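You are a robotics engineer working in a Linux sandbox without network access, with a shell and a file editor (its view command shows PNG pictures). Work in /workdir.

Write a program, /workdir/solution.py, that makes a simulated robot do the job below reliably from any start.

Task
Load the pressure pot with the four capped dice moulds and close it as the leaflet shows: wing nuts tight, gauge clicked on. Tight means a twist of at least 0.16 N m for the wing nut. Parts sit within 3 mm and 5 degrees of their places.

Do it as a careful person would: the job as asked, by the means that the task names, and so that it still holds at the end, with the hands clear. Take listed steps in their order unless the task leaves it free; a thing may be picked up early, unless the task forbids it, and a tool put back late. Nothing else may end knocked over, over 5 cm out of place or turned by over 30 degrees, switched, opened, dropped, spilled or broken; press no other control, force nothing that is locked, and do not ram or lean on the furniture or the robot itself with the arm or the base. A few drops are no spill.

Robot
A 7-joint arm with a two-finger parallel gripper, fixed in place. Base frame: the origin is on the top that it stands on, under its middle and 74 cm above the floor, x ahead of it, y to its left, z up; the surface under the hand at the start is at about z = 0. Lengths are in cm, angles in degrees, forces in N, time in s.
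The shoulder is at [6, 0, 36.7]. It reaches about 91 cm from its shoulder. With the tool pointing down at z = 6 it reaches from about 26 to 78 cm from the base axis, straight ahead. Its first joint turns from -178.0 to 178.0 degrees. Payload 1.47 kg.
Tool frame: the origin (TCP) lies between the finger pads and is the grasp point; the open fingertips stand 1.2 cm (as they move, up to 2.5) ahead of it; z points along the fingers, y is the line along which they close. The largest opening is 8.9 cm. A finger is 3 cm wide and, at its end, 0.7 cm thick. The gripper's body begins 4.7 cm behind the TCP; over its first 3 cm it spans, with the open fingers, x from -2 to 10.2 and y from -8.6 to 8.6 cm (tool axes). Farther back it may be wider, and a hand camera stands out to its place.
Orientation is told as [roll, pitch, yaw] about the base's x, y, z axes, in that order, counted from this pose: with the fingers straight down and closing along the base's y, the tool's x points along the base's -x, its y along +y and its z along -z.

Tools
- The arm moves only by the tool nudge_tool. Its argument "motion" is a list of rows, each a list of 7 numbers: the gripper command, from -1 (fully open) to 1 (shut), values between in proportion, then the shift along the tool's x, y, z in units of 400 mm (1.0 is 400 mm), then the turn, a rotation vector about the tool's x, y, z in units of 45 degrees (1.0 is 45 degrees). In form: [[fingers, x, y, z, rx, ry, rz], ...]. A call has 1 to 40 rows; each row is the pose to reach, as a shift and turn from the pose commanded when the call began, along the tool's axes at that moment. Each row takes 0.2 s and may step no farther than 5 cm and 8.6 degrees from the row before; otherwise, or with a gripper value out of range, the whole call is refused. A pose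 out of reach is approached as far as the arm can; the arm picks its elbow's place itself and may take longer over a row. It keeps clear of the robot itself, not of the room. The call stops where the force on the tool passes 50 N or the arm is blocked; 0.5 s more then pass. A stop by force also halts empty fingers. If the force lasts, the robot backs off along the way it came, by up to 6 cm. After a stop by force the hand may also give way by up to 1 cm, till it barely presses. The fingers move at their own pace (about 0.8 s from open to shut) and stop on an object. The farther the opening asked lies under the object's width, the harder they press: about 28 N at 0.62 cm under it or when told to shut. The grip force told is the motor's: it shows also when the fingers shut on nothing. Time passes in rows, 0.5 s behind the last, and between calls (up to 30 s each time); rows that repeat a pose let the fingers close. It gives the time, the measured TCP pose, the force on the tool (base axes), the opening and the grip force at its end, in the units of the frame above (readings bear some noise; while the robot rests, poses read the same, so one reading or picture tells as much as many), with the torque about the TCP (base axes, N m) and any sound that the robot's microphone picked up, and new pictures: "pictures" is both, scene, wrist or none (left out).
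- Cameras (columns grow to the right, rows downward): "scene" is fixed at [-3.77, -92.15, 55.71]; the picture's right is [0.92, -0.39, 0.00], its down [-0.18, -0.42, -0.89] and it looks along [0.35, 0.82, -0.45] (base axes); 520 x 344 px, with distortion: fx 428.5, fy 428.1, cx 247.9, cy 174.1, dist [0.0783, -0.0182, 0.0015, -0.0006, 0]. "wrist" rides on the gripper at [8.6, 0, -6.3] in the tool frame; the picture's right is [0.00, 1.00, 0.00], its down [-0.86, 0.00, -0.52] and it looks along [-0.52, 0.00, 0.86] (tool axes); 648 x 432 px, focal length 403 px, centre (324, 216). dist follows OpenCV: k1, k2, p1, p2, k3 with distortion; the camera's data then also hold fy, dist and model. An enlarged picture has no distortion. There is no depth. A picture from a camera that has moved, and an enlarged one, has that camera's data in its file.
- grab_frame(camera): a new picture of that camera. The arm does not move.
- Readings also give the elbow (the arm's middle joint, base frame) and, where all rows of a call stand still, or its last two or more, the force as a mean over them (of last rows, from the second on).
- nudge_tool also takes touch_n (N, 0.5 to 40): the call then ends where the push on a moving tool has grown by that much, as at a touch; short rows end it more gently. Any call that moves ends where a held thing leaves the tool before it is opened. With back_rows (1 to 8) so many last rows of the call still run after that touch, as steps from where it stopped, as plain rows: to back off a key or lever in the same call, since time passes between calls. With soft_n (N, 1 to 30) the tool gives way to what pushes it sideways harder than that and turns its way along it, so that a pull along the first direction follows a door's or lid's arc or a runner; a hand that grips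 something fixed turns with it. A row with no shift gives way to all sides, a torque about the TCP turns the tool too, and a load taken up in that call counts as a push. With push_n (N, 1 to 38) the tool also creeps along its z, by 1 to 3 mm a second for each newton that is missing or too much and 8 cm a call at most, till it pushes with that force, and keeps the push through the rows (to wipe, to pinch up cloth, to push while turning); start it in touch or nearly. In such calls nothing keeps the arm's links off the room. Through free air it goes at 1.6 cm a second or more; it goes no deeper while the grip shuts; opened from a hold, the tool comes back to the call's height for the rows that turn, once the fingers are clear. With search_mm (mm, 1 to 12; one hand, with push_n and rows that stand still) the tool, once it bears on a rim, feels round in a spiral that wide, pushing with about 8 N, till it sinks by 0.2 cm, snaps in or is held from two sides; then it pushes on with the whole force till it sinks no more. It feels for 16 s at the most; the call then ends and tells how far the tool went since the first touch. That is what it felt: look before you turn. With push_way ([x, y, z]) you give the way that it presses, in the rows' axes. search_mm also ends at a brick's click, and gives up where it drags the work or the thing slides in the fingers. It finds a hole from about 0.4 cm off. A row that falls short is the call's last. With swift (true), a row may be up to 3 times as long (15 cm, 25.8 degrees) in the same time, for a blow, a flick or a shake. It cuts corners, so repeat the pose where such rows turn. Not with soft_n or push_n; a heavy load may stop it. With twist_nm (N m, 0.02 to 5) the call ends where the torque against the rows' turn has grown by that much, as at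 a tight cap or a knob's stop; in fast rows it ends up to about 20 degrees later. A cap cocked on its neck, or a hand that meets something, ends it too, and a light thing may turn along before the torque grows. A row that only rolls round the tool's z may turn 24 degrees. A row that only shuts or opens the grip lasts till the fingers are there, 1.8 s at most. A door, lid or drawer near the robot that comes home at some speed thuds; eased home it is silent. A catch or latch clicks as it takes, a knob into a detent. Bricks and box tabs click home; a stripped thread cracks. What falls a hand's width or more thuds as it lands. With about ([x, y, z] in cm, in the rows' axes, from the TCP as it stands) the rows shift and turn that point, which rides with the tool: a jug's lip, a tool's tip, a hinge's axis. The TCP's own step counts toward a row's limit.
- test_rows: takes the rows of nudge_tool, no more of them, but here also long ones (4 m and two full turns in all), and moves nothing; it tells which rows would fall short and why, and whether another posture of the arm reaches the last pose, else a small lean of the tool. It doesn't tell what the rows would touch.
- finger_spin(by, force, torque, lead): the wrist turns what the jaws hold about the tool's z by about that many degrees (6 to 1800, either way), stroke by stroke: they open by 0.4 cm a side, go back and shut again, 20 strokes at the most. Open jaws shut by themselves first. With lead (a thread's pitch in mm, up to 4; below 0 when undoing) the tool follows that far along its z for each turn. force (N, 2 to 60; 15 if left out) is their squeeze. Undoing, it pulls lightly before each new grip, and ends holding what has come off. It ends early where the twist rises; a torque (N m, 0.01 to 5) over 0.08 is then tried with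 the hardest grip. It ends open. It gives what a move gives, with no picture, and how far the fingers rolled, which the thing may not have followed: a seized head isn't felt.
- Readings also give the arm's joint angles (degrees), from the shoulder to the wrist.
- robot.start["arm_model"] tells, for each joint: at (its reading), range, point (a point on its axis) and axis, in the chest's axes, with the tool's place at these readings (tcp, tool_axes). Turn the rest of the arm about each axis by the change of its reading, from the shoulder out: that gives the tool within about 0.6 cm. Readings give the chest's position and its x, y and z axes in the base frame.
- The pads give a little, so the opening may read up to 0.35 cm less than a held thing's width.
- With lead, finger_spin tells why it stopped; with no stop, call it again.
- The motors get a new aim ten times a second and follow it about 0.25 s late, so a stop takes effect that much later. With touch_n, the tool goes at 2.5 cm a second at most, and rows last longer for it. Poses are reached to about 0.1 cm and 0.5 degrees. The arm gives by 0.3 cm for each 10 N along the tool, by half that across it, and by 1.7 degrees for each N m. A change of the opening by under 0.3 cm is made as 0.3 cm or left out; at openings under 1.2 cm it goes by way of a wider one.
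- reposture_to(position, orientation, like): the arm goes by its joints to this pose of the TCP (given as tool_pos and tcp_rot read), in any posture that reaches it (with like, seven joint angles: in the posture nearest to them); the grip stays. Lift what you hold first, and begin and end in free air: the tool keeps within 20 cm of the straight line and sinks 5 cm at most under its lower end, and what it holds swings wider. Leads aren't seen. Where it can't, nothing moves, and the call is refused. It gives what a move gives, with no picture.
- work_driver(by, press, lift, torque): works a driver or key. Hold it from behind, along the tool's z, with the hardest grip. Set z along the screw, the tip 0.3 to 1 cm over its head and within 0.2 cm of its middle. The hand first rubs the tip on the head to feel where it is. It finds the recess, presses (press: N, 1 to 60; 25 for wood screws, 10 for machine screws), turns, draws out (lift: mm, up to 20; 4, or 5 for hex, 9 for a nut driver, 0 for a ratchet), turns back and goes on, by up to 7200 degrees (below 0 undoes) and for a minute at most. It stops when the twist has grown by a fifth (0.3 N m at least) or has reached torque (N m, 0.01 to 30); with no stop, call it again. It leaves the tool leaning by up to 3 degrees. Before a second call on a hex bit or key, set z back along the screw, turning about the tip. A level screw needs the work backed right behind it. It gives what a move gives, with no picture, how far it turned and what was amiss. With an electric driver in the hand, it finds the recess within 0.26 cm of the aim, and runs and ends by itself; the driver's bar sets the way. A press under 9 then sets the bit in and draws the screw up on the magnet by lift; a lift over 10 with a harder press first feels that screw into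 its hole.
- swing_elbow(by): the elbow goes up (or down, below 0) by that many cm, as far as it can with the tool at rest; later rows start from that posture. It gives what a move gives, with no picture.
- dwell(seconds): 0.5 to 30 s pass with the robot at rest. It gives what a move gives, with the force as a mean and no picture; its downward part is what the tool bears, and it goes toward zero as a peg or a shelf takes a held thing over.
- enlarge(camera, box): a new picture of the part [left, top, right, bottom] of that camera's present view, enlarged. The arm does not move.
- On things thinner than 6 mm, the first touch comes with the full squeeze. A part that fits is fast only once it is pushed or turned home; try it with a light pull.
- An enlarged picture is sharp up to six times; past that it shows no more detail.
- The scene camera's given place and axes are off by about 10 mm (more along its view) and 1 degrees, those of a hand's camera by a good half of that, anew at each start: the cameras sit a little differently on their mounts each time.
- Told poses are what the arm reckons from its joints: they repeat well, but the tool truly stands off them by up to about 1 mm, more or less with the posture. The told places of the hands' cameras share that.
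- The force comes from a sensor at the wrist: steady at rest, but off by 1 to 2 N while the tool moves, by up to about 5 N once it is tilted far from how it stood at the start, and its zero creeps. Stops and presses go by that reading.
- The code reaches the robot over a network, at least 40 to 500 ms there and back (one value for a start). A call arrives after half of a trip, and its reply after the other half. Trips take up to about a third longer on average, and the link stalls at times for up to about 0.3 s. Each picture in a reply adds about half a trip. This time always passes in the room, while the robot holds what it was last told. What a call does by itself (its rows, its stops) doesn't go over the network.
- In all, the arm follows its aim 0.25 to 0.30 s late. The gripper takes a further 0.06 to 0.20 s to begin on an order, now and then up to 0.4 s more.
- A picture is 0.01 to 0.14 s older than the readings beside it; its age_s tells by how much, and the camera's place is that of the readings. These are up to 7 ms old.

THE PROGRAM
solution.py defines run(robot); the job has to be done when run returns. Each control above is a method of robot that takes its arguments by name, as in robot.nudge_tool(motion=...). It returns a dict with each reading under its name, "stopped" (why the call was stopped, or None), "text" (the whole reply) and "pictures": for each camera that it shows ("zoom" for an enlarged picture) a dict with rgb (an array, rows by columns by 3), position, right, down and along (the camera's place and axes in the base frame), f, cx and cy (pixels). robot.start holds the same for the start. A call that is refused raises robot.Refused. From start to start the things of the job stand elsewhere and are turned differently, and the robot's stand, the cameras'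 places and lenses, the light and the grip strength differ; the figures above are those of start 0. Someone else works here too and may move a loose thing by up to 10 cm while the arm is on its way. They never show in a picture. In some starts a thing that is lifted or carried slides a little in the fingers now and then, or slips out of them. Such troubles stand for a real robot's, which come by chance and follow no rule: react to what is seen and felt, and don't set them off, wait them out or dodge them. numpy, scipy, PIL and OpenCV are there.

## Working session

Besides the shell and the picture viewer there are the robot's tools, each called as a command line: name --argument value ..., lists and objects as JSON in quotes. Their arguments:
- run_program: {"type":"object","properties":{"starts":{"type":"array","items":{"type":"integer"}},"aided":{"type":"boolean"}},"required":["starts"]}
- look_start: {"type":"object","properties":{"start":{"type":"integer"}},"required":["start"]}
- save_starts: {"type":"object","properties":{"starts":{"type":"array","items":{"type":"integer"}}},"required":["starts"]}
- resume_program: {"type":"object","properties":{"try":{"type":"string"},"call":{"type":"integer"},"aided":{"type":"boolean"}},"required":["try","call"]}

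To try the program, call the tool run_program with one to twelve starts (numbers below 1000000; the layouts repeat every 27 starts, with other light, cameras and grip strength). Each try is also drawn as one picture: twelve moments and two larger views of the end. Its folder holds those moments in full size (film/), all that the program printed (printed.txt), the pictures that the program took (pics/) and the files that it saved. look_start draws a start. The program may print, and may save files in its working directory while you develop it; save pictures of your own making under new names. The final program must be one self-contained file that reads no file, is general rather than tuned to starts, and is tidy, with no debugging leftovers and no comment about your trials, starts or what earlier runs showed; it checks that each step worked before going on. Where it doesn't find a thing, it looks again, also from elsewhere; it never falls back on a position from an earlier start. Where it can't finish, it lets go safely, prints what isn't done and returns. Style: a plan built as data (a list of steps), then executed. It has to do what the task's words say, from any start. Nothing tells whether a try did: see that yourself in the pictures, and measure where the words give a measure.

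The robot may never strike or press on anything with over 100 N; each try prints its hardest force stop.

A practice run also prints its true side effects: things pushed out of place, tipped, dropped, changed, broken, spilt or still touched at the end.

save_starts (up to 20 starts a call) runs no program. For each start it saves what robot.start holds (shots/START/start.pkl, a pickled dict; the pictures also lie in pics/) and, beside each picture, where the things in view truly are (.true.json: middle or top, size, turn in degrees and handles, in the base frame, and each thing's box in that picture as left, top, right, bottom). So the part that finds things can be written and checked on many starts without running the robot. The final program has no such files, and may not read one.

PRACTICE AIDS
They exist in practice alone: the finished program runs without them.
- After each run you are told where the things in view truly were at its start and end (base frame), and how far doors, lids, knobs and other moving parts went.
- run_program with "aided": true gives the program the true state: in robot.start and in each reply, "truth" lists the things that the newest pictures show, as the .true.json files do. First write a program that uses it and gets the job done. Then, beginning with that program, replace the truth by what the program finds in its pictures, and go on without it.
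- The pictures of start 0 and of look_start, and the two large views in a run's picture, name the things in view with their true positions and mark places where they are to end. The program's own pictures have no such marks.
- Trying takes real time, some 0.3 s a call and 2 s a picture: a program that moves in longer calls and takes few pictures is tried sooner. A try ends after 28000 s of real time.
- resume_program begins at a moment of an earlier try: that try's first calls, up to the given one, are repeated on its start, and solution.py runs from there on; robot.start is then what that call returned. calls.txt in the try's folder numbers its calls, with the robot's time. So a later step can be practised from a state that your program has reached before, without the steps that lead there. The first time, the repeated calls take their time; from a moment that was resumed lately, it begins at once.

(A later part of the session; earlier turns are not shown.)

```bash
cd /workdir && cat src/i_hand.py; cat src/DEBUG.py; cat x1.py
```

```text
# ---------------------------------------------------------------- picking and placing

SQUEEZE = 0.8
PITCH_HALF = 0.06
TIGHT = 0.28
IN_HAND = (0.5, 0.2, 0.5, 0.3, 10, 0.3)
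HOPS = np.array([(x, y) for x in np.arange(-0.6, 0.61, 0.05) for y in np.arange(-0.6, 0.61, 0.05)])


class Hand:
    """Takes things, keeps watch on them in the fingers and sets them down."""

    def __init__(self, arm, bench):
        self.arm, self.bench = arm, bench
        self.grasp = self.gripped = self.width = None
        self.shunned = []

    def rise(self, pose):
        """How far a thing has to be lifted from a pose to be in free air."""
        pot = self.bench.pot.pose
        return max(5.0, (pot[2, 3] + STUD_TOP + 1.5 - pose[2, 3]) * (apart(pose, pot) < 12))

    def planner(self, thing):
        return GraspPlanner(thing, self.bench.things(thing), self.rise(thing.pose))

    def spots(self, thing):
        """Places on the board to stand a thing on; one that is let go a little aslant falls upright."""
        spot, skin = self.bench.free_spot(thing), thing.shape.skin
        foot = np.linalg.norm(skin[skin[:, 2] < 0.1], axis=1).max()
        tilts = (0,) if tilt_of(thing.pose) < 10 else (0, -15, 15, -30, 30, -50, 50, -72, 72)
        return [Place(shift(z=foot * np.sin(np.radians(abs(tilt)))) @ spot @ turn(Z, heading) @ turn(Y, tilt), 5.0,
                      cost=abs(tilt) / 12) for heading in range(0, 360, 45) for tilt in tilts]

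    def grip(self, thing, grasp, views, place):
        """Takes hold of a thing, after a last look from just above it."""
        arm, bench, width = self.arm, self.bench, grasp.hold.grip.width
        arm.fingers(grasp.opening)
        self.shunned.append(grasp.poses(thing)[-1])
        if not arm.go(grasp.poses(thing), bench.things(), chains(place.poses(grasp.hold), bench.things(thing))[1][:8, 0]):
            raise Trouble("there is no way to it")
        last, blockers = [arm.close_up(thing.skin)], bench.things(thing, TABLE)
        seen = refine(replace(thing), last, blockers, NUDGED)
        log("hover", seen.pose[:3, 3] - thing.pose[:3, 3], seen.score, *truth(seen))  # DEV
        if seen.score < 0.6 * thing.score or apart(seen.pose, thing.pose) > 0.5:
            raise Trouble("it is no longer where it was")
        thing.pose = refine(seen, views + 2 * last, blockers, STANDING if tilt_of(thing.pose) < 0.2 else FREE).pose
        above, _, at = grasp.poses(thing)
        arm.move(placed(at, at[:3, 3] + 0.2 * grasp.way), touch_n=6)
        if not arm.reply["stopped"]:
            arm.move(at, 0.25, touch_n=5)
        if arm.reply["stopped"]:
            arm.move(above)
            raise Trouble("the fingers met something")
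        arm.settle(at)
        arm.fingers(width - SQUEEZE)
        log("grip", arm.opening, arm.reply["grip_force"], arm.force, (inverse(arm.pose) @ at)[:3, 3])  # DEV
        if abs(arm.opening + 0.1 - width) > 0.35 or arm.reply["grip_force"] < 5:
            arm.fingers(grasp.opening)
            arm.move(above)
            raise Trouble("the jaws did not close on it")
        short = (inverse(arm.pose) @ at)[:3, 3] * (1, 0, 1)
        arm.held = Thing(thing.shape, shift(*short) @ inverse(at) @ thing.pose)
        self.grasp, self.width = grasp, arm.opening
        self.gripped = refine(replace(arm.held), [self._own_view()], (), IN_HAND)
        log("gripped", self.gripped.middle - arm.held.middle, turn_vector(self.gripped.pose @ inverse(arm.held.pose)), self.gripped.score, *truth(self.load))  # DEV

    def take(self, thing, grasp, views, place):
        """Picks a loose thing up."""
        self.grip(thing, grasp, views, place)
        self.bench.loose.remove(thing)
        above, _, at = grasp.poses(thing)
        self.arm.move(shift(*0.6 * unit(grasp.way + 3 * Z)) @ at, 0.3)
        self.arm.move(above, 2.0)
        self.feel()

    @property
    def load(self):
        """The held thing in the base frame."""
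        return Thing(self.arm.held.shape, self.arm.pose @ self.arm.held.pose)

    def _own_view(self):
        return self.arm.close_up(self.load.skin, 1.2).from_hand()

    def feel(self):
        """Makes sure that the fingers still hold something."""
        if self.arm.opening < self.width - 0.3:
            self.drop()

    def drop(self):
        self.arm.held = None
        raise Trouble("it has slipped out of the fingers")

    def watch(self):
        """Looks whether the held thing has slid in the fingers, and notes how it lies now."""
        self.feel()
        before, view = self.gripped, self._own_view()
        seen = refine(replace(before), [view], (), IN_HAND)
        if seen.score < 0.8 * before.score:
            middle = shift(*before.middle)
            for angle in range(-30, 31, 10):
                tipped = Thing(before.shape, middle @ turn(Y, angle) @ inverse(middle) @ before.pose)
                refine(tipped, [view], (), (0.6, 0.1, 0.6, 0.3, 10, 0.3), (1.5, *FINE))
                seen = tipped if tipped.score > seen.score + 0.05 else seen
        slide = seen.pose @ inverse(before.pose)
        log("in hand", seen.middle - before.middle, turn_vector(slide), seen.score, *truth(self.load))  # DEV
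        if np.linalg.norm(seen.middle - before.middle) > 0.2 or abs(turn_vector(slide)[1]) > 2.5:
            self.arm.held.pose, self.gripped = slide @ self.arm.held.pose, seen
            log("SLID", *truth(self.load))  # DEV

    def carry(self, place):
        """Brings the held thing above a place, and gives the pose that it is to have there."""
        if not self.arm.go(place.poses(self.grasp.hold), self.bench.things()):
            self.feel()
            raise Trouble("there is no way to its place")
        self.watch()
        return place.pose @ turn(Z, -self.grasp.side)

    def lower(self, pose, entry, play, force):
        """Lowers the held thing to a pose in a hole or on a peg that begins so far above it.

        Where it lands on a rim, it hops to the likeliest spot that is left and tries again.
        """
        arm = self.arm
        goal = pose @ inverse(arm.held.pose)
        chance = np.exp(-(HOPS ** 2).sum(1) / 0.03) + 0.01 * np.exp(-(HOPS ** 2).sum(1) / 0.2)
        finds = np.linalg.norm(HOPS - HOPS[:, None], axis=2) < play
        arm.move(shift(z=entry + 0.9) @ goal, touch_n=6)
        for _ in range(16):
            aim = shift(*HOPS[(finds @ chance).argmax()]) @ goal
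            arm.move(shift(z=entry + 0.35) @ aim, 0.3, touch_n=6)
            arm.settle(shift(z=entry + 0.35) @ aim, 1)
            arm.move(shift(z=-0.3) @ aim, max(0.1, entry / 30), touch_n=force)
            landed = (arm.pose - goal)[:3, 3]
            log("down", (aim - goal)[:2, 3], landed, arm.force, arm.reply["torque"], (arm.reply["stopped"] or "")[:18])  # DEV
            self.feel()
            if landed[2] < min(0.35, entry / 2):
                return
            chance[np.linalg.norm(HOPS - landed[:2], axis=1) < play] *= 0.15
            arm.move(shift(z=0.3) @ arm.pose)
        arm.move(shift(z=entry + 3) @ goal)
        raise Trouble("it does not go in")

    def release(self, spare, rise):
        """Lets go and lifts the hand clear; gives the thing as it was left."""
        arm, thing = self.arm, self.load
        arm.fingers(self.grasp.hold.grip.width + spare)
        arm.held = None
        arm.move(shift(z=rise) @ arm.pose, 2.0)
        return thing

    def set_down(self, place=None):
        """Stands the held thing on a free spot of the board."""
        arm, thing = self.arm, self.load
        place = place or self.planner(thing).place(self.grasp.hold, self.spots(thing))
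        if not place:
            raise Trouble("there is no room to set it down")
        pose = self.carry(place)
        goal = shift(z=BOARD_TOP - Thing(thing.shape, pose).skin[:, 2].min()) @ pose @ inverse(arm.held.pose)
        arm.move(shift(z=1.2) @ goal, touch_n=5)
        arm.move(shift(z=-0.4) @ goal, 0.15, touch_n=3)
        self.feel()
        self.bench.loose.insert(0, replace(self.release(2.5, place.rise), doubt=0.6))

    def is_fast(self):
        """Tries with a light pull whether the held thing is caught."""
        arm, pose = self.arm, self.arm.pose
        arm.rest()
        arm.move(shift(z=0.7) @ pose, 0.07, touch_n=7)
        caught = bool(arm.reply["stopped"])
        log("pull", caught, (arm.pose - pose)[:3, 3], arm.force)  # DEV
        arm.move(pose, 0.2, touch_n=10)
        return caught

    def _regrip(self, pose):
        """Opens clear of the wings, turns back to a pose and shuts again."""
        arm = self.arm
        angle = wrap(bearing((inverse(pose) @ arm.pose)[:3, 0]) - 90) + 90
        changes = [inverse(arm.pose) @ pose @ turn(Z, left) for left in np.linspace(angle, 0, 10)]
        arm.asked = HUB.width + WING_ROOM
        rows = [arm.row()] * 2 + [arm.row(change[:3, 3], turn_vector(change)) for change in changes + changes[-1:]]
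        arm.asked = HUB.width - SQUEEZE
        arm.run(rows + [arm.row(changes[-1][:3, 3], turn_vector(changes[-1]))] * 3)
        if arm.reply["stopped"] or abs(arm.opening - self.width) > 0.4:
            raise Trouble("the jaws did not close on the nut")

    def _tighten(self, room, zero):
        """Turns on slowly, by no more than the room that is left; says whether the nut has become tight."""
        arm = self.arm
        room -= arm.roll(min(room, 40), 2, twist_nm=0.15) if room > 2 else 0
        for _ in range(8 * bool(arm.reply["stopped"] or arm.twist() - zero > 0.1)):
            arm.roll(2.5, 1.25)
            log("  creep", arm.twist() - zero, arm.opening, bearing(arm.pose[:3, 0]))  # DEV
            if arm.twist() - zero > TIGHT:
                return True
        return False

    def screw(self, height):
        """Screws the held nut down from so high over its seat, half a turn at a time, till it is tight."""
        arm = self.arm
        start, lowest, caught = arm.pose, arm.pose[2, 3] - height, False
        zero, still = arm.twist(), arm.force
        for stroke in range(26):
            options = {} if caught else {"push_n": 5}
            turned = arm.roll(180, 22.5, caught * PITCH_HALF, twist_nm=0.12, **options)
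            log("stroke", stroke, turned, (arm.pose - start)[:3, 3], arm.force - still, arm.twist() - zero, arm.opening)  # DEV
            if arm.reply["stopped"] or arm.twist() - zero > 0.1:
                if self._tighten(180 - turned, zero):
                    return
                left = 180 - wrap(bearing((inverse(start) @ arm.pose)[:3, 0]) - 90) - 90
                if left > 10:
                    arm.roll(left, 6, twist_nm=TIGHT)
            aside = 0.01 * (arm.force - still)[:2].clip(-8, 8)
            caught = caught or stroke % 2 and self.is_fast()
            start = placed(start, (*start[:2, 3] + aside, max(lowest, start[2, 3] - PITCH_HALF * bool(caught))))
            self._regrip(start)
        raise Trouble("the nut does not get tight")

    def click(self):
        """Pushes the held thing home; says whether it has snapped in."""
        arm, pose = self.arm, self.arm.pose
        arm.move(shift(z=-1.1) @ pose, 0.1, touch_n=26)
        log("click", arm.force, (arm.pose - pose)[:3, 3], arm.reply.get("heard"), arm.reply["stopped"])  # DEV
        arm.move(shift(z=0.03 * max(arm.force[2], 0)) @ arm.pose, 0.3)
        return self.is_fast()

    def press(self, thing):
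        """Presses on top of a thing with the shut fingers, from just above it."""
        arm, pose = self.arm, self.arm.pose
        arm.fingers(0)
        top = placed(pose, apply(thing.pose, (0, 0, thing.shape.height + tip_reach(0))))
        arm.move(shift(z=0.8) @ top, touch_n=6)
        arm.move(shift(z=-1.3) @ top, 0.1, touch_n=28)
        log("press", arm.force, (arm.pose - top)[:3, 3], arm.reply.get("heard"), arm.reply["stopped"])  # DEV
        arm.move(pose)


import pickle, time
_T0 = time.time()
_TRUTH = []
_CALLS = [0]
_NAMES = {'mould carrier': CARRIER, 'dice mould': MOULD, 'mould cap': CAP, 'pot cover': COVER, 'wing nut': NUT, 'pressure gauge': GAUGE, 'pressure pot': POT}
_LOG = open('log.txt', 'w') if __name__ != 'lib' else None
def _fmt(x):
    if isinstance(x, np.ndarray): return '[' + ' '.join(f'{v:.2f}' for v in x.ravel()) + ']'
    if isinstance(x, float): return f'{x:.2f}'
    return str(x)
def log(*a):
    print(f"#{_CALLS[0]} {time.time()-_T0:.0f}s", *map(_fmt, a), file=_LOG, flush=True)
def truth(thing):
    c = [t for t in _TRUTH if _NAMES.get(t['name']) is thing.shape]
    if not c: return ()
    t = min(c, key=lambda t: np.linalg.norm(thing.middle - t['centre']))
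    return ('| err', thing.middle - t['centre'], 'tilt', t['tilt'], 'yawerr', float(wrap(bearing(thing.pose[:3, 0]) - t['yaw'], thing.shape.period or 1e-9)))
class Spy:
    def __init__(self, robot): self._r = robot; self.start = robot.start; self.Refused = robot.Refused
    def __getattr__(self, name):
        def call(**k):
            _CALLS[0] += 1
            try: r = getattr(self._r, name)(**k)
            except self.Refused as e:
                log('REFUSED', name, str(e)[:200]); raise
            if name in ('grab_frame', 'enlarge') and 'truth' in r: _TRUTH[:] = r['truth']
            if r.get('stopped') and 'as much as was asked' not in r['stopped']: log('STOPPED', name, r['stopped'])
            if r.get('would fall short'): log('SHORT', str(r['would fall short'])[:300])
            for line in r.get('text', '').split('\n'):
                if 'sound' in line.lower() or 'heard' in line.lower(): log('SOUND', line[:200])
            return r
        return call
_FIXED = dict(POT=POT, CARRIER=CARRIER, MOULD=MOULD, CAP=CAP, COVER=COVER, NUT=NUT, GAUGE=GAUGE, TABLE=TABLE, STAND=STAND)
def _enc(o):
    for k, v in _FIXED.items():
        if o is v: return ('@', k)
    if isinstance(o, (Thing, Shape, Tube, Hull, Wall)): return ('#', type(o).__name__, {k: _enc(v) for k, v in o.__dict__.items()})
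    if isinstance(o, dict): return {k: _enc(v) for k, v in o.items()}
    if isinstance(o, list): return [_enc(v) for v in o]
    if isinstance(o, tuple): return tuple(_enc(v) for v in o)
    return o
def _dec(o):
    if isinstance(o, tuple) and o and isinstance(o[0], str) and o[0] == '@': return _FIXED[o[1]]
    if isinstance(o, tuple) and o and isinstance(o[0], str) and o[0] == '#':
        x = object.__new__(globals()[o[1]]); x.__dict__.update(_dec(o[2])); return x
    if isinstance(o, dict): return {k: _dec(v) for k, v in o.items()}
    if isinstance(o, list): return [_dec(v) for v in o]
    if isinstance(o, tuple): return tuple(_dec(v) for v in o)
    return o
def dump(job, name):
    log('STATE', name, 'clock', job.arm.reply['clock'])
    pickle.dump(_enc(dict(mount=job.arm.mount, asked=job.arm.asked, held=job.arm.held, clock=job.arm.reply['clock'], bench={k: v for k, v in job.bench.__dict__.items() if k not in ('arm', 'needed')})), open(f'state_{name}.pkl', 'wb'))
def restore(job, path):
    s = _dec(pickle.load(open(path, 'rb'))); job.arm.mount[:] = s['mount']; job.arm.asked = s['asked']; job.arm.held = s['held']; job.bench.__dict__.update(s['bench'])

def run(robot):
    job = Job(Spy(robot)); arm, hand, bench = job.arm, job.hand, job.bench
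    restore(job, '/workdir/runs/016_start0/state_cover.pkl')
    bench.carry_along(bench.pot, placed(upright(bench.pot.pose), (*bench.pot.pose[:2, 3], 1.0)))
    for step in PLAN[10:]:
        log('=====', step.name)
        job.do(step)
        dump(job, step.name)
    for step in PLAN[10:12]:
        job.hold_again(step); z = arm.twist()
        for k in range(14):
            arm.roll(4, 2); log('again', arm.twist() - z, arm.opening, bearing(arm.pose[:3, 0]))
        hand.release(WING_ROOM, 5); job.see(step)
```

```bash
cd /workdir && cat src/h_bench.py src/g_find.py
```

```text
# ---------------------------------------------------------------- knowing where things are

GOOD_FIT = 0.42
HEADROOM = Thing(Shape("headroom", [box((-150, 150), (-150, 150), (0, 27))]), np.eye(4))
NUDGED = (0.3, 0.3, 0.005, 0.01, 0.01, 1.5)


def aligned(pose, like, period):
    """The pose turned about its axis by whole periods, to lie most like another."""
    angle = bearing(pose[:3, :3].T @ like[:3, 0])
    return pose @ turn(Z, angle - (wrap(angle, period) if period else 0))


class Bench:
    """What is known of the things on the table, and the looking that keeps it true."""

    def __init__(self, arm, needed):
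        self.arm = arm
        self.needed = needed
        self.board = None
        self.room = [TABLE, STAND]
        self.seated = {}
        self.loose = []
        self.false = []
        self.surveys = 0

    @property
    def pot(self):
        return self.seated["pot"]

    @property
    def anchor(self):
        """The part of the pot that shows best where it stands."""
        return self.seated.get("cover", self.pot)

    def things(self, *but):
        return [thing for thing in self.room + [*self.seated.values()] + self.loose if thing not in but]

    def carry_along(self, thing, pose):
        """Moves all seated parts with one of them."""
        change = pose @ inverse(thing.pose)
        for part in self.seated.values():
            part.pose = change @ part.pose

    def look(self, points, distance, earlier=(), leans=(8, 25, 40, 55), margin=1.5, through=()):
        """A view of some points from a free spot, well aside of the earlier views; None if there is no such spot."""
        arm, things, middle = self.arm, self.things(), (points.min(0) + points.max(0)) / 2
        blockers = [thing for thing in things + [COLUMN] if thing not in through and thing is not TABLE]

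        def costs(pose, lean):
            eye = (pose @ arm.camera)[:3, 3]
            spread = min([40] + [angle_between(eye - middle, view.eye - middle) for view in earlier])
            yield (40 - spread) / 10 + lean / 80
            yield 6 * np.any([thing.hides(points, eye) for thing in blockers], axis=0).mean()
            yield 0 if clearance(apply(pose, arm.body()), things + [COLUMN]) > 2.5 else np.inf
            strains, ways = chains([pose], things)
            yield (strains / 3 + np.abs(ways[:, 0] - arm.joints).max(1, initial=0) / 120).min(initial=np.inf)

        aims = {(heading, lean): arm.aim(middle, distance, heading, lean) for heading in range(0, 360, 30) for lean in leans}
        for _ in range(4):
            key = cheapest([(key, costs(pose, key[1])) for key, pose in aims.items()])
            if key is None:
                break
            if arm.go([aims.pop(key)], things):
                return arm.close_up(points, margin)
        return None

    def looks(self, thing, count, distance=None, views=(), **options):
        """So many views of a thing from different sides."""
        views, points = list(views), thing.skin[thing.shape.skin[:, 2] > 0.4 * thing.shape.height]
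        distance = distance or 18 + thing.shape.radius
        through = [other for other in self.things() if other is thing or other.doubt and apart(other.pose, thing.pose) < 3]
        for _ in range(count):
            views += filter(None, [self.look(points, distance, views, through=through, **options)])
        return views

    def _sweep(self):
        """Views from high up, all round the robot."""
        views = []
        for azimuth in np.arange(-120, 81, 40) + (0, 20, 10, -10)[self.surveys % 4]:
            pose = self.arm.aim(apply(shift(SHOULDER[0]) @ turn(Z, azimuth), 37 * X), 58, azimuth + 180, 8)
            if self.arm.go([pose], self.things() + [HEADROOM] * (not self.board)):
                views.append(self.arm.view())
        return views

    def _chart_room(self, views):
        self.board = find_board(views) or self.board
        if not self.board:
            raise Trouble("the board is not in sight")
        self.room = [TABLE, STAND, self.board, *find_room(views, self.board)]
        return self.board.gap(np.dstack([GRID, np.full(GRID.shape[:2], 0.5)])) < 20

    def _find_pot(self, views, area):
        """Finds the pot, and from close views of it how the camera truly sits on the hand."""
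        shape, level = (self.anchor.shape, self.anchor.pose[2, 3]) if self.seated else (POT, BOARD_TOP)
        found = find_round(shape, views, self.room, area, level)
        if not found:
            raise Trouble("the pot is not in sight")
        if not self.seated:
            self.seated["pot"] = Thing(POT, aligned(found.pose, self.board.pose @ turn(Z, -90), POT.period))
        else:
            self.carry_along(self.anchor, aligned(found.pose, self.anchor.pose, 90))
        anchor = replace(self.anchor)
        close = self.looks(self.anchor, 4, 27, leans=(15, 35, 50), margin=50)
        blockers = self.things(self.anchor)
        refine(anchor, views + close, blockers, STANDING, (2, 0.6, 0.3, 0.3, *FINE), mount=self.surveys == 1)
        if self.surveys == 1:
            for x, y in STUDS[::2]:
                rim = apply(anchor.pose, [(0.8 * x, 0.8 * y, STUD_TOP), (x, y, POT_GASKET)])
                close += filter(None, [self.look(rim, 17, close[4:], (25, 40), 50, [self.pot])])
            refine(anchor, views + close, blockers, NUDGED, mount=True)
        log("pot", anchor.pose[:3, 3], bearing(anchor.pose[:3, 0]), anchor.score, "mount", self.arm.mount[:3, 3], turn_vector(self.arm.mount))  # DEV
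        if anchor.score < GOOD_FIT:
            if len(self.seated) == 1:
                self.seated.clear()
            raise Trouble("the pot is not clearly seen")
        self.carry_along(self.anchor, anchor.pose)
        return close

    def survey(self):
        """Looks the whole table over and notes anew where all things are."""
        self.surveys += 1
        views = self._sweep()
        self.room = [replace(thing, doubt=thing.doubt + 1) for thing in self.room] if self.board else self.room
        views += self._find_pot(views, self._chart_room(views))
        for end in (-1, 1):
            spot = apply(self.board.pose, [(-4, end * 44, BOARD_TOP)])
            views += filter(None, [self.look(spot, 48, leans=(8, 25), margin=100)])
        area = self._chart_room(views)
        self.loose = []
        missing = {shape: count - sum(part.shape is shape for part in self.seated.values())
                   for shape, count in self.needed.items()}
        for shape in (COVER, CARRIER, MOULD, CAP, GAUGE, NUT):
            blockers = self.things(TABLE, self.board)
            free = area.copy()
            for thing in blockers:
                free[area] &= thing.gap(np.c_[GRID[area], np.full(area.sum(), 2.0)]) > 0.8
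            for other, place in self.false:
                free &= (other is not shape) | (np.linalg.norm(GRID - place, axis=2) > 1.5)
            if missing[shape] and shape in RIMS:
                self.loose += filter(lambda thing: thing and thing.score > GOOD_FIT, [find_round(shape, views, blockers, free)])
            elif missing[shape] and shape in HUES:
                self.loose += find_coloured(shape, views, blockers, free, missing[shape])
            elif missing[shape]:
                self.loose += find_small(views, blockers, free, missing[shape])
        log("survey", [(t.shape.name[:3], *t.pose[:2, 3].round(0).astype(int).tolist(), round(float(t.score), 2)) for t in self.loose])  # DEV

    def fit(self, thing, views, span):
        """The thing's pose as the views show it: standing on the board or the table, or any other way."""
        shape, blockers = thing.shape, self.things(thing, TABLE)
        blockers = [other for other in blockers if not other.doubt or apart(other.pose, thing.pose) > 3]
        fits = [locate(shape, views, thing.middle, [thing.pose, *attitudes(shape, (0,))], blockers, span)]
        stood = [locate(shape, views, (*fits[0].middle[:2], level + shape.height / 2), attitudes(shape, (0,)), blockers,
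                        span / 2, STANDING) for level in (BOARD_TOP, 0.0) if abs(fits[0].pose[2, 3] - level) < 0.7]
        if max(fit.score for fit in fits + stood) < 0.66 and shape not in (COVER, CARRIER):
            fits.append(locate(shape, views, thing.middle, attitudes(shape, (25, 50, 90, 120, 180)), blockers, span, tries=12))
        log("  fits", [round(float(f.score), 2) for f in fits], [round(float(f.score), 2) for f in stood], [round(tilt_of(f.pose)) for f in fits])  # DEV
        return max(fits + stood, key=lambda fit: fit.score + 0.08 * (fit in stood))

    def inspect(self, thing):
        """Looks closely at a loose thing and notes its pose; gives the views, or None if it is not there."""
        views = self.looks(thing, 2, margin=2.0)
        fit = self.fit(thing, views, 2.0) if views else thing
        log("inspect", thing.shape.name, len(views), fit.middle, "tilt", tilt_of(fit.pose), "score", fit.score, *truth(fit))  # DEV
        if not views or fit.score < GOOD_FIT:
            self.loose.remove(thing)
            self.false.append((thing.shape, thing.middle[:2]))
            return None
        thing.pose, thing.doubt, thing.score = fit.pose, 0.0, fit.score
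        self.loose = [other for other in self.loose if other is thing or apart(other.pose, thing.pose) > 2.5]
        return views

    def find(self, shape):
        """A loose thing of this shape, seen closely, and the views of it. The table is searched anew if need be."""
        self.arm.fingers(FULL_OPEN)
        for searches in range(3):
            if searches:
                self.survey()
            for thing in [thing for thing in self.loose if thing.shape is shape]:
                views = thing in self.loose and self.inspect(thing)
                if views:
                    return thing, views
        self.false = []
        raise Trouble(f"no {shape.name} is in sight")

    def free_spot(self, thing):
        """A place on the board with room all round it and in easy reach."""
        shape, near = thing.shape, thing.middle
        half = self.board.shape.skin.max(0) - min(shape.radius + 1.5, 7)
        spots = apply(self.board.pose, [(x, y, BOARD_TOP) for x in np.arange(-half[0], half[0], 1.5)
                                        for y in np.arange(-half[1], half[1], 1.5)])
        room = np.min([other.gap(spots + height * Z) for other in self.things(TABLE, self.board, thing) for height in (1, 7)], 0)
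        reach = np.linalg.norm(spots[:, :2] - SHOULDER[:2], axis=1)
        cost = (np.maximum(shape.radius + 8 - room, 0) + np.maximum(np.abs(reach - 42) - 9, 0) / 2
                + np.linalg.norm(spots - near, axis=1) / 30)
        return shift(*spots[cost.argmin()])


# ---------------------------------------------------------------- finding things in views from above

PITCH = 0.2
GRID = np.stack(np.meshgrid(np.arange(-40, 84, PITCH), np.arange(-88, 88, PITCH)), -1)
HUES = {"grey": (0.02, -0.05), "board": (-0.3, 0.18), MOULD: (0.36, 0.1), CAP: (0.25, 0.45),
        "cloth": (-0.85, 0.0), "wood": (0.3, -0.35), "red": (0.95, 0.0)}
RIMS = {POT: (7.85, POT_GASKET), COVER: (10.3, COVER_TOP), CARRIER: (7.15, CARRIER_FLOOR), GAUGE: (2.0, 3.8)}
BOARD_TOP = 1.0


def blurred(chart, cm):
    return cv2.GaussianBlur(chart.astype(np.float32), (0, 0), cm / PITCH)


def flatten(view, z, blockers):
    """The view's log colours laid on the grid at a height, and where it sees the grid."""
    points = np.dstack([GRID, np.full(GRID.shape[:2], z)])
    pixels = view.project(points)
    colours = cv2.remap(np.log(cv2.GaussianBlur(view.rgb.astype(np.float32), (0, 0), 0.7) + 8),
                        pixels.astype(np.float32), None, cv2.INTER_LINEAR, borderMode=cv2.BORDER_REPLICATE)
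    seen, points = view.within(pixels[2::4, 2::4]), points[2::4, 2::4]
    for thing in [view.hand, *blockers]:
        if seen.any():
            seen[seen] = ~thing.hides(points[seen], view.eye)
    seen = cv2.erode(seen.astype(np.uint8), np.ones((3, 3), np.uint8))
    return colours, cv2.resize(seen, GRID.shape[1::-1], interpolation=cv2.INTER_NEAREST) > 0


def hue_chart(views, hue, z, blockers):
    """For each cell of the grid, the share of the views that show this hue there; steep ones count most."""
    hits, looks = 0, 1e-3
    for view in views:
        colours, seen = flatten(view, z, blockers)
        chroma = blurred(colours[..., ::2] - colours[..., 1:2], 0.25)[seen]
        nearest = np.argmin([np.hypot(*(chroma - value).T) for value in HUES.values()], axis=0)
        weight = seen / (1 + (np.linalg.norm(GRID - view.eye[:2], axis=2) / (0.5 * view.eye[2])) ** 4)
        looks = looks + weight
        weight[seen] *= nearest == list(HUES).index(hue)
        hits = hits + weight
    return hits / looks


def edge_chart(view, z, blockers):
    """The view's edges on the grid as complex numbers: their clearness and twice their direction."""
    colours, seen = flatten(view, z, blockers)
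    slopes = cv2.Sobel(colours, cv2.CV_32F, 1, 0) + 1j * cv2.Sobel(colours, cv2.CV_32F, 0, 1)
    edges = (slopes * slopes).sum(2) * seen
    grain = np.median(np.abs(edges[seen])) if seen.any() else 0
    return edges / (np.abs(edges) + 0.4 + 12 * grain), seen


def peaks(chart, least, spacing, count):
    """The highest points of a chart, some way apart: their places and heights."""
    chart, found = chart.copy(), []
    while len(found) < count and chart.max() > least:
        place = GRID[np.unravel_index(chart.argmax(), chart.shape)]
        found.append((place, float(chart.max())))
        chart[np.hypot(GRID[..., 0] - place[0], GRID[..., 1] - place[1]) < spacing] = 0
    return found


def patches(chart, least_area):
    """The outlines of the large patches of a chart, the largest first."""
    outlines = cv2.findContours((blurred(chart, 0.4) > 0.5).astype(np.uint8), cv2.RETR_EXTERNAL, cv2.CHAIN_APPROX_NONE)[0]
    outlines = sorted((line for line in outlines if cv2.contourArea(line) * PITCH ** 2 > least_area), key=cv2.contourArea)
    return [GRID[line[:, 0, 1], line[:, 0, 0]].astype(np.float32) for line in outlines[::-1]]


def find_board(views):
    """The board, with its x axis across it and away from the robot, or None."""
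    pieces = patches(hue_chart(views, "board", BOARD_TOP, [STAND]), 120)
    if not pieces:
        return None
    middle, sizes, angle = cv2.minAreaRect(np.vstack(pieces))
    pose = shift(*middle) @ turn(Z, angle + 90 * (sizes[0] > sizes[1]))
    pose = pose @ turn(Z, 180 * (pose[:2, 0] @ middle < 0))
    half_depth, half_length = sorted(np.divide(sizes, 2) + 0.1)
    return Thing(Shape("board", [box((-half_depth, half_depth), (-half_length, half_length), (0, BOARD_TOP))]), pose)


def find_room(views, board):
    """What stands round the board: the leaflet that leans behind it, the wall beyond and any heap of cloth."""
    back = board.pose @ shift(board.shape.skin[:, 0].max())
    leaflet = Hull([(x, y, z) for y in (-25.5, 25.5) for x, z in ((1.2, 0), (11.5, 28), (25, 28), (25, 0))])
    room = [Thing(Shape("leaflet", [leaflet]), back), Thing(Shape("wall", [box((21, 60), (-150, 150), (0, 150))]), back)]
    for line in patches(hue_chart(views, "cloth", 2.0, [STAND, *room]), 30):
        corners = cv2.approxPolyDP(cv2.convexHull(line), 0.5, True)[:, 0]
        middle = corners.mean(0)
        heap = Hull([(*(corner - middle) * share, z) for corner in corners for share, z in ((1, 0), (1, 4), (0.65, 14))])
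        room.append(Thing(Shape("cloth", [heap]), shift(*middle), doubt=0.5))
    return room


def find_round(shape, views, blockers, area, level=BOARD_TOP):
    """The best fit of a thing that stands upright on a level and shows a round rim, or None."""
    radius, height = RIMS[shape]
    steps = np.arange(-int(radius / PITCH) - 4, int(radius / PITCH) + 5) * PITCH
    offsets = steps + 1j * steps[:, None]
    band = np.exp(-((np.abs(offsets) - radius) / 0.35) ** 2)
    kernel = band * np.exp(-2j * np.angle(offsets)) / band.sum()
    votes = [fftconvolve(edge_chart(view, level + height, blockers)[0], kernel, "same").real for view in views]
    best = None
    for place, _ in peaks(np.max(votes, 0) * area, 0.06, 3, 3):
        cell = np.round((place - GRID[0, 0]) / PITCH).astype(int)
        view = views[np.argmax([vote[cell[1], cell[0]] for vote in votes])]
        thing = locate(shape, [view], np.r_[place, level + shape.height / 2], attitudes(shape, (0,)),
                       blockers, 0.8, STANDING)
        best = thing if not best or thing.score > best.score else best
    return best and replace(best, doubt=0.3)


def sighting(shape, place, score):
    return Thing(shape, shift(*place, BOARD_TOP), 0.6, score)


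def find_coloured(shape, views, blockers, area, count):
    """The likeliest places of moulds or caps, by their colour."""
    chart = blurred(hue_chart(views, shape, shape.height + 0.5, blockers), 1.3) * area
    return [sighting(shape, *peak) for peak in peaks(chart, 0.2, 3.6, count)]


def find_small(views, blockers, area, count):
    """The likeliest places of other small things: where edges of all directions lie together."""
    total, looks = 0, 0
    for view in views:
        edges, seen = edge_chart(view, BOARD_TOP + 0.5, blockers)
        total = total + seen * (blurred(np.abs(edges), 0.9) - np.hypot(blurred(edges.real, 0.9), blurred(edges.imag, 0.9)))
        looks = looks + seen
    return [sighting(NUT, *peak) for peak in peaks(total / np.maximum(looks, 1) * area, 0.06, 3.2, count)]
```

```bash
cd /workdir && cat src/d_fit.py; cat at.py
```

```text
# ---------------------------------------------------------------- fitting shapes to pictures

class View:
    """A picture from the wrist camera. The mount is the camera's true pose within its told pose."""

    def __init__(self, picture, hand, mount):
        self.rgb = np.ascontiguousarray(picture["rgb"])
        self.told = np.eye(4)
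        self.told[:3] = np.transpose([picture[key] for key in ("right", "down", "along", "position")])
        self.told[:3, :3] = Rotation.from_matrix(self.told[:3, :3]).as_matrix()
        self.focal, self.centre = picture["f"], np.array([picture["cx"], picture["cy"]]) - 0.5
        self.size = np.array(self.rgb.shape[1::-1])
        self.hand, self.mount = hand, mount
        self._slopes = {}

    @property
    def camera(self):
        return self.told @ self.mount

    @property
    def eye(self):
        return self.camera[:3, 3]

    def from_hand(self):
        """The same view, told in the tool frame."""
        view = copy.copy(self)
        view.told, view.hand = inverse(self.hand.pose) @ self.told, replace(self.hand, pose=np.eye(4))
        return view

    def project(self, points):
        local = apply(inverse(self.camera), points)
        return self.centre + self.focal * local[..., :2] / np.maximum(local[..., 2:], 1e-3)

    def ray(self, pixels):
        flat = (np.asarray(pixels, float) - self.centre) / self.focal
        return np.concatenate([flat, np.ones_like(flat[..., :1])], -1) @ self.camera[:3, :3].T

    def at_height(self, pixels, z):
        ray = self.ray(pixels)
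        return self.eye + ray * (z - self.eye[2]) / np.minimum(ray[..., 2:], -1e-3)

    def scale(self, point):
        """Pixels per cm at a point."""
        return self.focal / max(apply(inverse(self.camera), point)[2], 1.0)

    def within(self, pixels, margin=3):
        return ((pixels > margin) & (pixels < self.size - 1 - margin)).all(-1)

    def slopes(self, blur):
        """The colour gradients along the columns and rows, in units of the picture's grain."""
        if blur not in self._slopes:
            smooth = cv2.GaussianBlur(np.sqrt(self.rgb.astype(np.float32) + 16), (0, 0), blur)
            slopes = [cv2.Sobel(smooth, cv2.CV_32F, *order) for order in ((1, 0), (0, 1))]
            grain = np.median(np.linalg.norm(slopes[0][::3, ::3], axis=2)) + 0.12 / blur
            self._slopes[blur] = [slope / grain for slope in slopes]
        return self._slopes[blur]

    def edge_maps(self, shrink):
        """For each of eight directions, how much each pixel of a shrunk picture looks like an edge across it."""
        if ("maps", shrink) not in self._slopes:
            gx, gy = self.slopes(1.2)
            xx, xy, yy = (gx * gx).sum(2), (gx * gy).sum(2), (gy * gy).sum(2)
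            strength = np.sqrt(np.hypot(xx - yy, 2 * xy))
            strength = strength ** 2 / (strength ** 2 + 16)
            direction = np.arctan2(2 * xy, xx - yy)
            reach = np.ones((shrink | 1, shrink | 1), np.uint8)
            maps = []
            for k in range(8):
                match = strength * np.maximum(np.cos(direction - k * np.pi / 4), 0) ** 2
                maps.append(cv2.GaussianBlur(cv2.dilate(match, reach), (0, 0), 0.4 * shrink)[::shrink, ::shrink])
            self._slopes["maps", shrink] = np.array(maps, np.float32)
        return self._slopes["maps", shrink]

    def edges(self, thing, blockers):
        """The thing's edge points that show: their places, their pixels, and the normals and tints there."""
        points, ways, tints = thing.shape.edges(apply(inverse(thing.pose), self.eye))
        points, ways = apply(thing.pose, points), ways @ thing.pose[:3, :3].T
        pixels = self.project(points)
        keep = self.within(pixels)
        for other in blockers:
            if other is not thing and keep.any() and self._in_line(other, thing):
                keep[keep] = ~other.hides(points[keep], self.eye)
        along = unit(self.project(points + 0.01 * ways) - pixels)
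        return points[keep], pixels[keep], along[keep, ::-1] * (1, -1), tints[keep]

    def _in_line(self, other, thing):
        line = thing.middle - self.eye
        nearest = self.eye + line * np.clip((other.middle - self.eye) @ line / (line @ line), 0, 1)
        return np.linalg.norm(other.middle - nearest) < other.shape.radius + thing.shape.radius

    def seek(self, pixels, normals, tints, reach):
        """How far along each normal the best edge lies, and how clear it is."""
        offsets = np.linspace(-reach, reach, 2 * int(np.ceil(min(reach, 9) * 2)) + 1)
        tangents = normals[:, ::-1] * (-1, 1)
        across, along = 0, 0
        for aside in (-1.5, 0, 1.5):
            grid = ((pixels + aside * tangents)[:, None] + offsets[:, None] * normals[:, None]).astype(np.float32)
            gx, gy = (cv2.remap(slope, grid, None, cv2.INTER_LINEAR) for slope in self.slopes(1.0))
            across = across + (gx * normals[:, :1, None] + gy * normals[:, 1:, None]) / 3
            along = along + (gx * tangents[:, :1, None] + gy * tangents[:, 1:, None]) / 3
        strength = np.linalg.norm(across, axis=2)
        pure = np.maximum(strength - 1.2 * np.linalg.norm(along, axis=2), 0)
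        clear = pure ** 2 / (pure ** 2 + 6) * ((across * tints[:, None]).sum(2) >= 0)
        peak = np.zeros(strength.shape, bool)
        peak[:, 1:-1] = (strength[:, 1:-1] >= strength[:, :-2]) & (strength[:, 1:-1] > strength[:, 2:])
        merit = peak * clear * strength ** 0.25 * np.exp(-(offsets / reach) ** 2)
        rows, best = np.arange(len(pixels)), merit.argmax(1).clip(1, len(offsets) - 2)
        before, top, after = (strength[rows, best + k] for k in (-1, 0, 1))
        part = (0.5 * (after - before) / np.maximum(2 * top - before - after, 1e-6)).clip(-0.5, 0.5)
        return offsets[best] + part * (offsets[1] - offsets[0]), (clear * peak)[rows, best]

    def sweep(self, pixels, normals, scale, span):
        """Slides an outline over the picture, up to span cm: how well it fits at best, and by what shift."""
        shrink = max(1, int(round(0.09 * scale)))
        pad = int(np.ceil(span * scale / shrink))
        if ("padded", shrink, pad) not in self._slopes:
            padded = np.pad(self.edge_maps(shrink), ((0, 0), (pad, pad + 1), (pad, pad + 1)))
            self._slopes["padded", shrink, pad] = sliding_window_view(padded, (2 * pad + 1,) * 2, (1, 2))
        cells = np.round(pixels / shrink).astype(int)
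        bins = np.round(np.arctan2(normals[:, 1], normals[:, 0]) * 8 / np.pi).astype(int) % 8
        fits = self._slopes["padded", shrink, pad][bins, cells[:, 1], cells[:, 0]].mean(0)
        row, column = np.unravel_index(fits.argmax(), fits.shape)
        return float(fits[row, column]), shrink * (np.array([column, row]) - pad)


FREE = (3, 3, 3, 40, 40, 40)
STANDING = (3, 3, 0.005, 0.01, 0.01, 40)
FINE = (0.25, 0.18, 0.12, 0.08, 0.06, 0.06)


def refine(thing, views, blockers=(), leeway=FREE, reaches=FINE, mount=False):
    """Pulls the thing's pose (and the camera's mount, if asked) onto the edges in the views.

    The leeway says how far it may shift along and turn about the base's axes. Each reach is one round; in the
    long ones the outline slides as a whole. Sets the thing's score: the share of its edges that were found.
    """
    stiffness = 1 / np.r_[leeway[:3], np.radians(leeway[3:]), np.array([0.6] * 3 + [0.012] * 3) * (mount or 1e-6)] ** 2
    moved, thing.score = np.zeros(12), 0.0
    for reach in reaches:
        rows, misses, weights, found, total = [], [], [], 0.0, 0
        for view in views:
            points, pixels, normals, tints = view.edges(thing, [*blockers, view.hand])
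            if len(points) < 10:
                continue
            scale = view.scale(thing.middle)
            if reach > 0.45:
                fit, slide = view.sweep(pixels, normals, scale, reach)
                offsets, clear = normals @ slide, np.full(len(points), fit)
                found += clear.sum()
            else:
                offsets, clear = view.seek(pixels, normals, tints, max(reach * scale, 2.5))
                found += (clear * np.exp(-(offsets / max(1.5, 0.05 * scale)) ** 2)).sum()
            local = apply(inverse(view.camera), points)
            pull = np.c_[normals, -(normals * local[:, :2]).sum(1) / local[:, 2]] * view.focal / local[:, 2:] / scale
            push = pull @ view.camera[:3, :3].T
            rows.append(np.c_[push, np.cross(points - thing.middle, push), -pull, -np.cross(local, pull)])
            misses.append(offsets / scale)
            weights.append(clear / (0.03 + 0.5 / scale) ** 2 / max(1, len(points) / 60))
            total += len(points)
        if not rows:
            break
        rows, misses, weights = np.vstack(rows), np.concatenate(misses), np.concatenate(weights)
        if reach > 0.45:
            rows[:, 3:6], weights = 0, weights / 100
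        step = np.zeros(12)
        for _ in range(4):
            trust = weights / (1 + ((misses - rows @ step) / (0.4 * reach)) ** 2)
            step = np.linalg.solve(rows.T @ (rows * trust[:, None]) + np.diag(stiffness),
                                   rows.T @ (trust * misses) - stiffness * moved)
        moved += step
        middle = thing.middle
        thing.pose = shift(*middle + step[:3]) @ turn(step[3:6], np.degrees(1)) @ shift(*-middle) @ thing.pose
        if mount:
            views[0].mount[:] = views[0].mount @ placed(turn(step[9:], np.degrees(1)), step[6:9])
        thing.score = found / total
    return thing


def locate(shape, views, middle, attitudes, blockers=(), span=1.0, leeway=FREE, tries=3):
    """The best fit of a shape whose middle is near a point and whose attitude is near one of those given."""
    things = [Thing(shape, placed(attitude, middle - attitude[:3, :3] @ shape.middle)) for attitude in attitudes]
    for thing in things:
        refine(thing, views, blockers if len(things) < 40 else [], leeway, [span])
    things.sort(key=lambda thing: -thing.score)
    return max((refine(thing, views, blockers, leeway) for thing in things[:tries]), key=lambda thing: thing.score)


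@lru_cache
def attitudes(shape, tilts):
    """Attitudes with these tilts, close enough together for a fit to find any between them."""
    step = {NUT: 20, POT: 6, COVER: 10, CARRIER: 15}.get(shape, 30)
    spins = range(0, int(shape.period), step) if shape.period else [0]
    return [turn(Z, heading) @ turn(Y, tilt) @ turn(Z, spin) for tilt in tilts for spin in spins
            for heading in np.linspace(0, 360, max(1, int(360 / step * np.sin(np.radians(tilt)))), endpoint=False)]
import sys,pickle,glob
run=glob.glob(f'/workdir/runs/{sys.argv[1]}_*')[0]; c=pickle.load(open(f'{run}/state_{sys.argv[2]}.pkl','rb'))['clock']
L=[l.split() for l in open(run+'/calls.txt') if l.strip()]
print(run.split('/')[-1],c,[' '.join(l) for l in L if abs(float(l[1])-c)<2.5])
```

```bash
cd /workdir && cat runs/019_start0/log.txt | cut -c1-220 | tail -70
```

```text
#151 365s hover [0.07 -0.06 -0.00] 0.78 | err [0.01 -0.04 0.00] tilt 0 yawerr -0.54
#157 373s grip 1.68 22.50 [0.30 -0.60 0.00] [0.06 0.02 -0.06]
#158 374s gripped [-0.01 -0.07 -0.07] [0.01 2.01 0.01] 0.81 | err [-0.01 -0.05 0.00] tilt 0 yawerr 0.50
#161 380s REFUSED reposture_to it found no way there; nothing moved
#161 380s    from [-20.00 38.00 52.00 128.00 -53.00 38.00 -109.00] [43.45 25.48 8.82] to [-34.00 2.00 58.00 165.00 -91.00 -1.00 -69.00] [27.21 18.82 10.78]
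#163 385s REFUSED reposture_to it found no way there; nothing moved
#163 385s    from [44.00 19.00 17.00 100.00 -67.00 4.00 -76.00] [37.10 64.25 44.21] to [111.00 -1.00 -21.00 72.00 -79.00 -31.00 -43.00] [-12.40 49.94 93.37]
#163 385s TROUBLE wing nut 2 there is no way to its place
#167 391s in hand [-0.05 0.02 0.09] [-0.04 -0.25 -0.01] 0.79 | err [0.04 -0.00 0.07] tilt 0 yawerr 0.10
#178 414s   fits [0.66, 0.61] [0.62] [1, 3]
#178 414s inspect wing nut 2 [37.40 39.17 2.10] tilt 0.00 score 0.62 | err [-0.00 -0.03 -0.00] tilt 0 yawerr -1.01
#183 425s hover [0.03 -0.04 -0.00] 0.78 | err [0.03 -0.07 -0.00] tilt 0 yawerr -0.29
#186 431s grip 1.68 18.60 [0.50 -0.40 0.20] [0.05 0.02 -0.01]
#187 432s gripped [-0.06 -0.07 -0.08] [-0.03 2.08 0.06] 0.80 | err [0.02 0.01 0.00] tilt 0 yawerr -0.20
#190 437s REFUSED reposture_to it found no way there; nothing moved
#190 437s    from [7.00 41.00 45.00 118.00 -46.00 40.00 -97.00] [37.37 39.04 8.85] to [-16.00 7.00 46.00 141.00 -97.00 0.00 -52.00] [41.63 30.71 20.94]
#193 445s REFUSED reposture_to it found no way there; nothing moved
#193 445s    from [71.00 20.00 -53.00 149.00 -61.00 -11.00 -100.00] [44.96 18.25 12.65] to [100.00 53.00 -109.00 149.00 -125.00 -68.00 -54.00] [29.01 8.16 22.00]
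#193 445s TROUBLE wing nut 2 there is no way to its place
#198 453s in hand [-0.04 0.01 0.06] [-0.08 0.13 -0.01] 0.80 | err [-0.03 -0.03 0.00] tilt 0 yawerr -0.10
#209 470s   fits [0.67] [0.65] [2]
#209 470s inspect wing nut 2 [43.36 18.15 2.10] tilt 0.00 score 0.65 | err [-0.04 -0.05 0.00] tilt 0 yawerr -0.16
#214 478s hover [0.10 -0.01 -0.00] 0.76 | err [0.06 -0.06 0.00] tilt 0 yawerr -0.13
#218 483s grip 1.68 21.40 [1.00 -0.40 -0.10] [-0.02 0.01 -0.03]
#219 484s gripped [-0.03 -0.03 -0.07] [-0.04 1.94 0.03] 0.81 | err [0.03 -0.07 0.00] tilt 0 yawerr -0.10
#223 491s REFUSED reposture_to it found no way there; nothing moved
#223 491s    from [-21.00 17.00 56.00 152.00 -114.00 3.00 -73.00] [27.72 28.85 12.32] to [-39.00 -27.00 48.00 165.00 -148.00 -39.00 -6.00] [19.84 6.53 17.22]
#224 493s REFUSED reposture_to it found no way there; nothing moved
#224 493s    from [-21.00 17.00 56.00 152.00 -114.00 3.00 -73.00] [27.72 28.85 12.32] to [-43.00 -11.00 74.00 134.00 -125.00 -33.00 -50.00] [32.70 32.99 27.56]
#224 493s TROUBLE wing nut 2 there is no way to its place
#228 499s in hand [-0.05 -0.01 0.04] [-0.07 -0.42 -0.04] 0.78 | err [0.02 -0.01 0.01] tilt 0 yawerr 0.00
#239 514s   fits [0.68] [0.62] [2]
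#239 514s inspect wing nut 2 [28.43 30.14 2.10] tilt 0.00 score 0.62 | err [0.03 -0.06 -0.00] tilt 0 yawerr 0.42
#244 522s hover [-0.01 -0.03 -0.00] 0.78 | err [0.03 -0.10 -0.00] tilt 0 yawerr 0.10
#250 529s grip 1.68 22.60 [0.70 -0.70 -0.20] [0.05 0.00 0.00]
#251 530s gripped [-0.00 -0.09 -0.10] [0.01 2.07 -0.05] 0.81 | err [0.03 0.02 -0.00] tilt 0 yawerr 0.10
#255 539s REFUSED reposture_to it found no way there; nothing moved
#255 539s    from [-28.00 5.00 55.00 154.00 -105.00 -1.00 -45.00] [33.19 24.34 14.56] to [-39.00 -27.00 48.00 165.00 -148.00 -39.00 -6.00] [19.84 6.53 17.22]
#261 553s SHORT row 8 (row 8: the arm would meet the robot's body; short by 0.0 cm and 167.0 degrees; another posture of the arm reaches the last pose)
#261 553s TROUBLE wing nut 2 there is no way to its place
#264 558s REFUSED reposture_to it found no way there; nothing moved
#264 558s    from [90.00 51.00 -105.00 144.00 -124.00 -67.00 18.00] [31.80 5.58 22.02] to [66.00 13.00 -67.00 151.00 -71.00 -11.00 -15.00] [47.55 6.84 15.93]
#265 560s REFUSED reposture_to it found no way there; nothing moved
#265 560s    from [90.00 51.00 -105.00 144.00 -124.00 -67.00 18.00] [31.80 5.58 22.02] to [49.00 18.00 -41.00 151.00 -61.00 -12.00 -25.00] [45.28 12.13 11.14]
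#272 571s in hand [-0.03 0.01 0.08] [-0.01 -0.49 -0.17] 0.76 | err [-0.07 -0.07 -0.02] tilt 0 yawerr 0.00
#283 587s   fits [0.68] [0.68] [0]
#283 587s inspect wing nut 2 [37.43 10.74 2.10] tilt 0.00 score 0.68 | err [-0.07 0.04 -0.00] tilt 0 yawerr 0.20
#289 598s hover [-0.03 -0.04 0.00] 0.70 | err [-0.10 -0.01 -0.00] tilt 0 yawerr 0.30
#295 605s grip 1.68 21.50 [0.50 -0.60 -0.20] [-0.01 -0.04 -0.00]
#296 606s gripped [0.01 -0.05 -0.08] [0.01 2.34 0.01] 0.79 | err [-0.06 -0.01 0.00] tilt 0 yawerr 0.20
#299 612s REFUSED reposture_to it found no way there; nothing moved
#299 612s    from [-57.00 27.00 65.00 152.00 -59.00 28.00 16.00] [37.35 10.72 8.90] to [-48.00 -0.00 56.00 158.00 -104.00 -6.00 5.00] [36.03 14.04 14.02]
#302 619s REFUSED reposture_to it found no way there; nothing moved
#302 619s    from [4.00 -8.00 25.00 146.00 -105.00 -3.00 18.00] [40.75 28.13 25.49] to [15.00 -19.00 -23.00 145.00 -101.00 -40.00 12.00] [45.18 15.76 42.17]
#302 619s TROUBLE wing nut 2 there is no way to its place
#303 622s REFUSED reposture_to it found no way there; nothing moved
#303 622s    from [4.00 -8.00 25.00 146.00 -105.00 -3.00 18.00] [40.75 28.13 25.49] to [-3.00 14.00 36.00 137.00 -76.00 17.00 -45.00] [46.12 28.53 17.57]
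#304 624s REFUSED reposture_to it found no way there; nothing moved
#304 624s    from [4.00 -8.00 25.00 146.00 -105.00 -3.00 18.00] [40.75 28.13 25.49] to [61.00 50.00 -36.00 94.00 -143.00 -48.00 9.00] [41.91 28.61 8.95]
#310 634s in hand [-0.04 -0.00 0.05] [-0.05 0.39 0.02] 0.75 | err [0.01 0.03 -0.02] tilt 0 yawerr -0.20
#321 652s   fits [0.68] [0.65] [2]
#321 652s inspect wing nut 2 [41.76 28.65 2.10] tilt 0.00 score 0.65 | err [-0.04 -0.05 -0.00] tilt 0 yawerr 0.22
#326 659s hover [0.04 -0.03 -0.00] 0.76 | err [-0.00 -0.08 -0.00] tilt 0 yawerr 0.02
#330 664s grip 1.68 22.70 [0.60 -0.50 -0.10] [-0.01 -0.01 0.03]
#331 665s gripped [-0.01 -0.05 -0.08] [-0.01 2.14 -0.11] 0.77 | err [-0.02 -0.06 -0.00] tilt 0 yawerr -0.30
#334 671s REFUSED reposture_to it found no way there; nothing moved
#334 671s    from [-9.00 35.00 46.00 128.00 -46.00 35.00 -109.00] [41.73 28.68 8.78] to [-24.00 4.00 47.00 146.00 -97.00 -2.00 -57.00] [41.84 24.92 19.32]
#336 675s REFUSED reposture_to it found no way there; nothing moved
#336 675s    from [31.00 0.00 18.00 132.00 -61.00 13.00 -94.00] [41.55 43.06 32.16] to [80.00 17.00 -42.00 127.00 -80.00 -26.00 -72.00] [37.72 46.90 27.90]
#336 675s TROUBLE wing nut 2 there is no way to its place
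```

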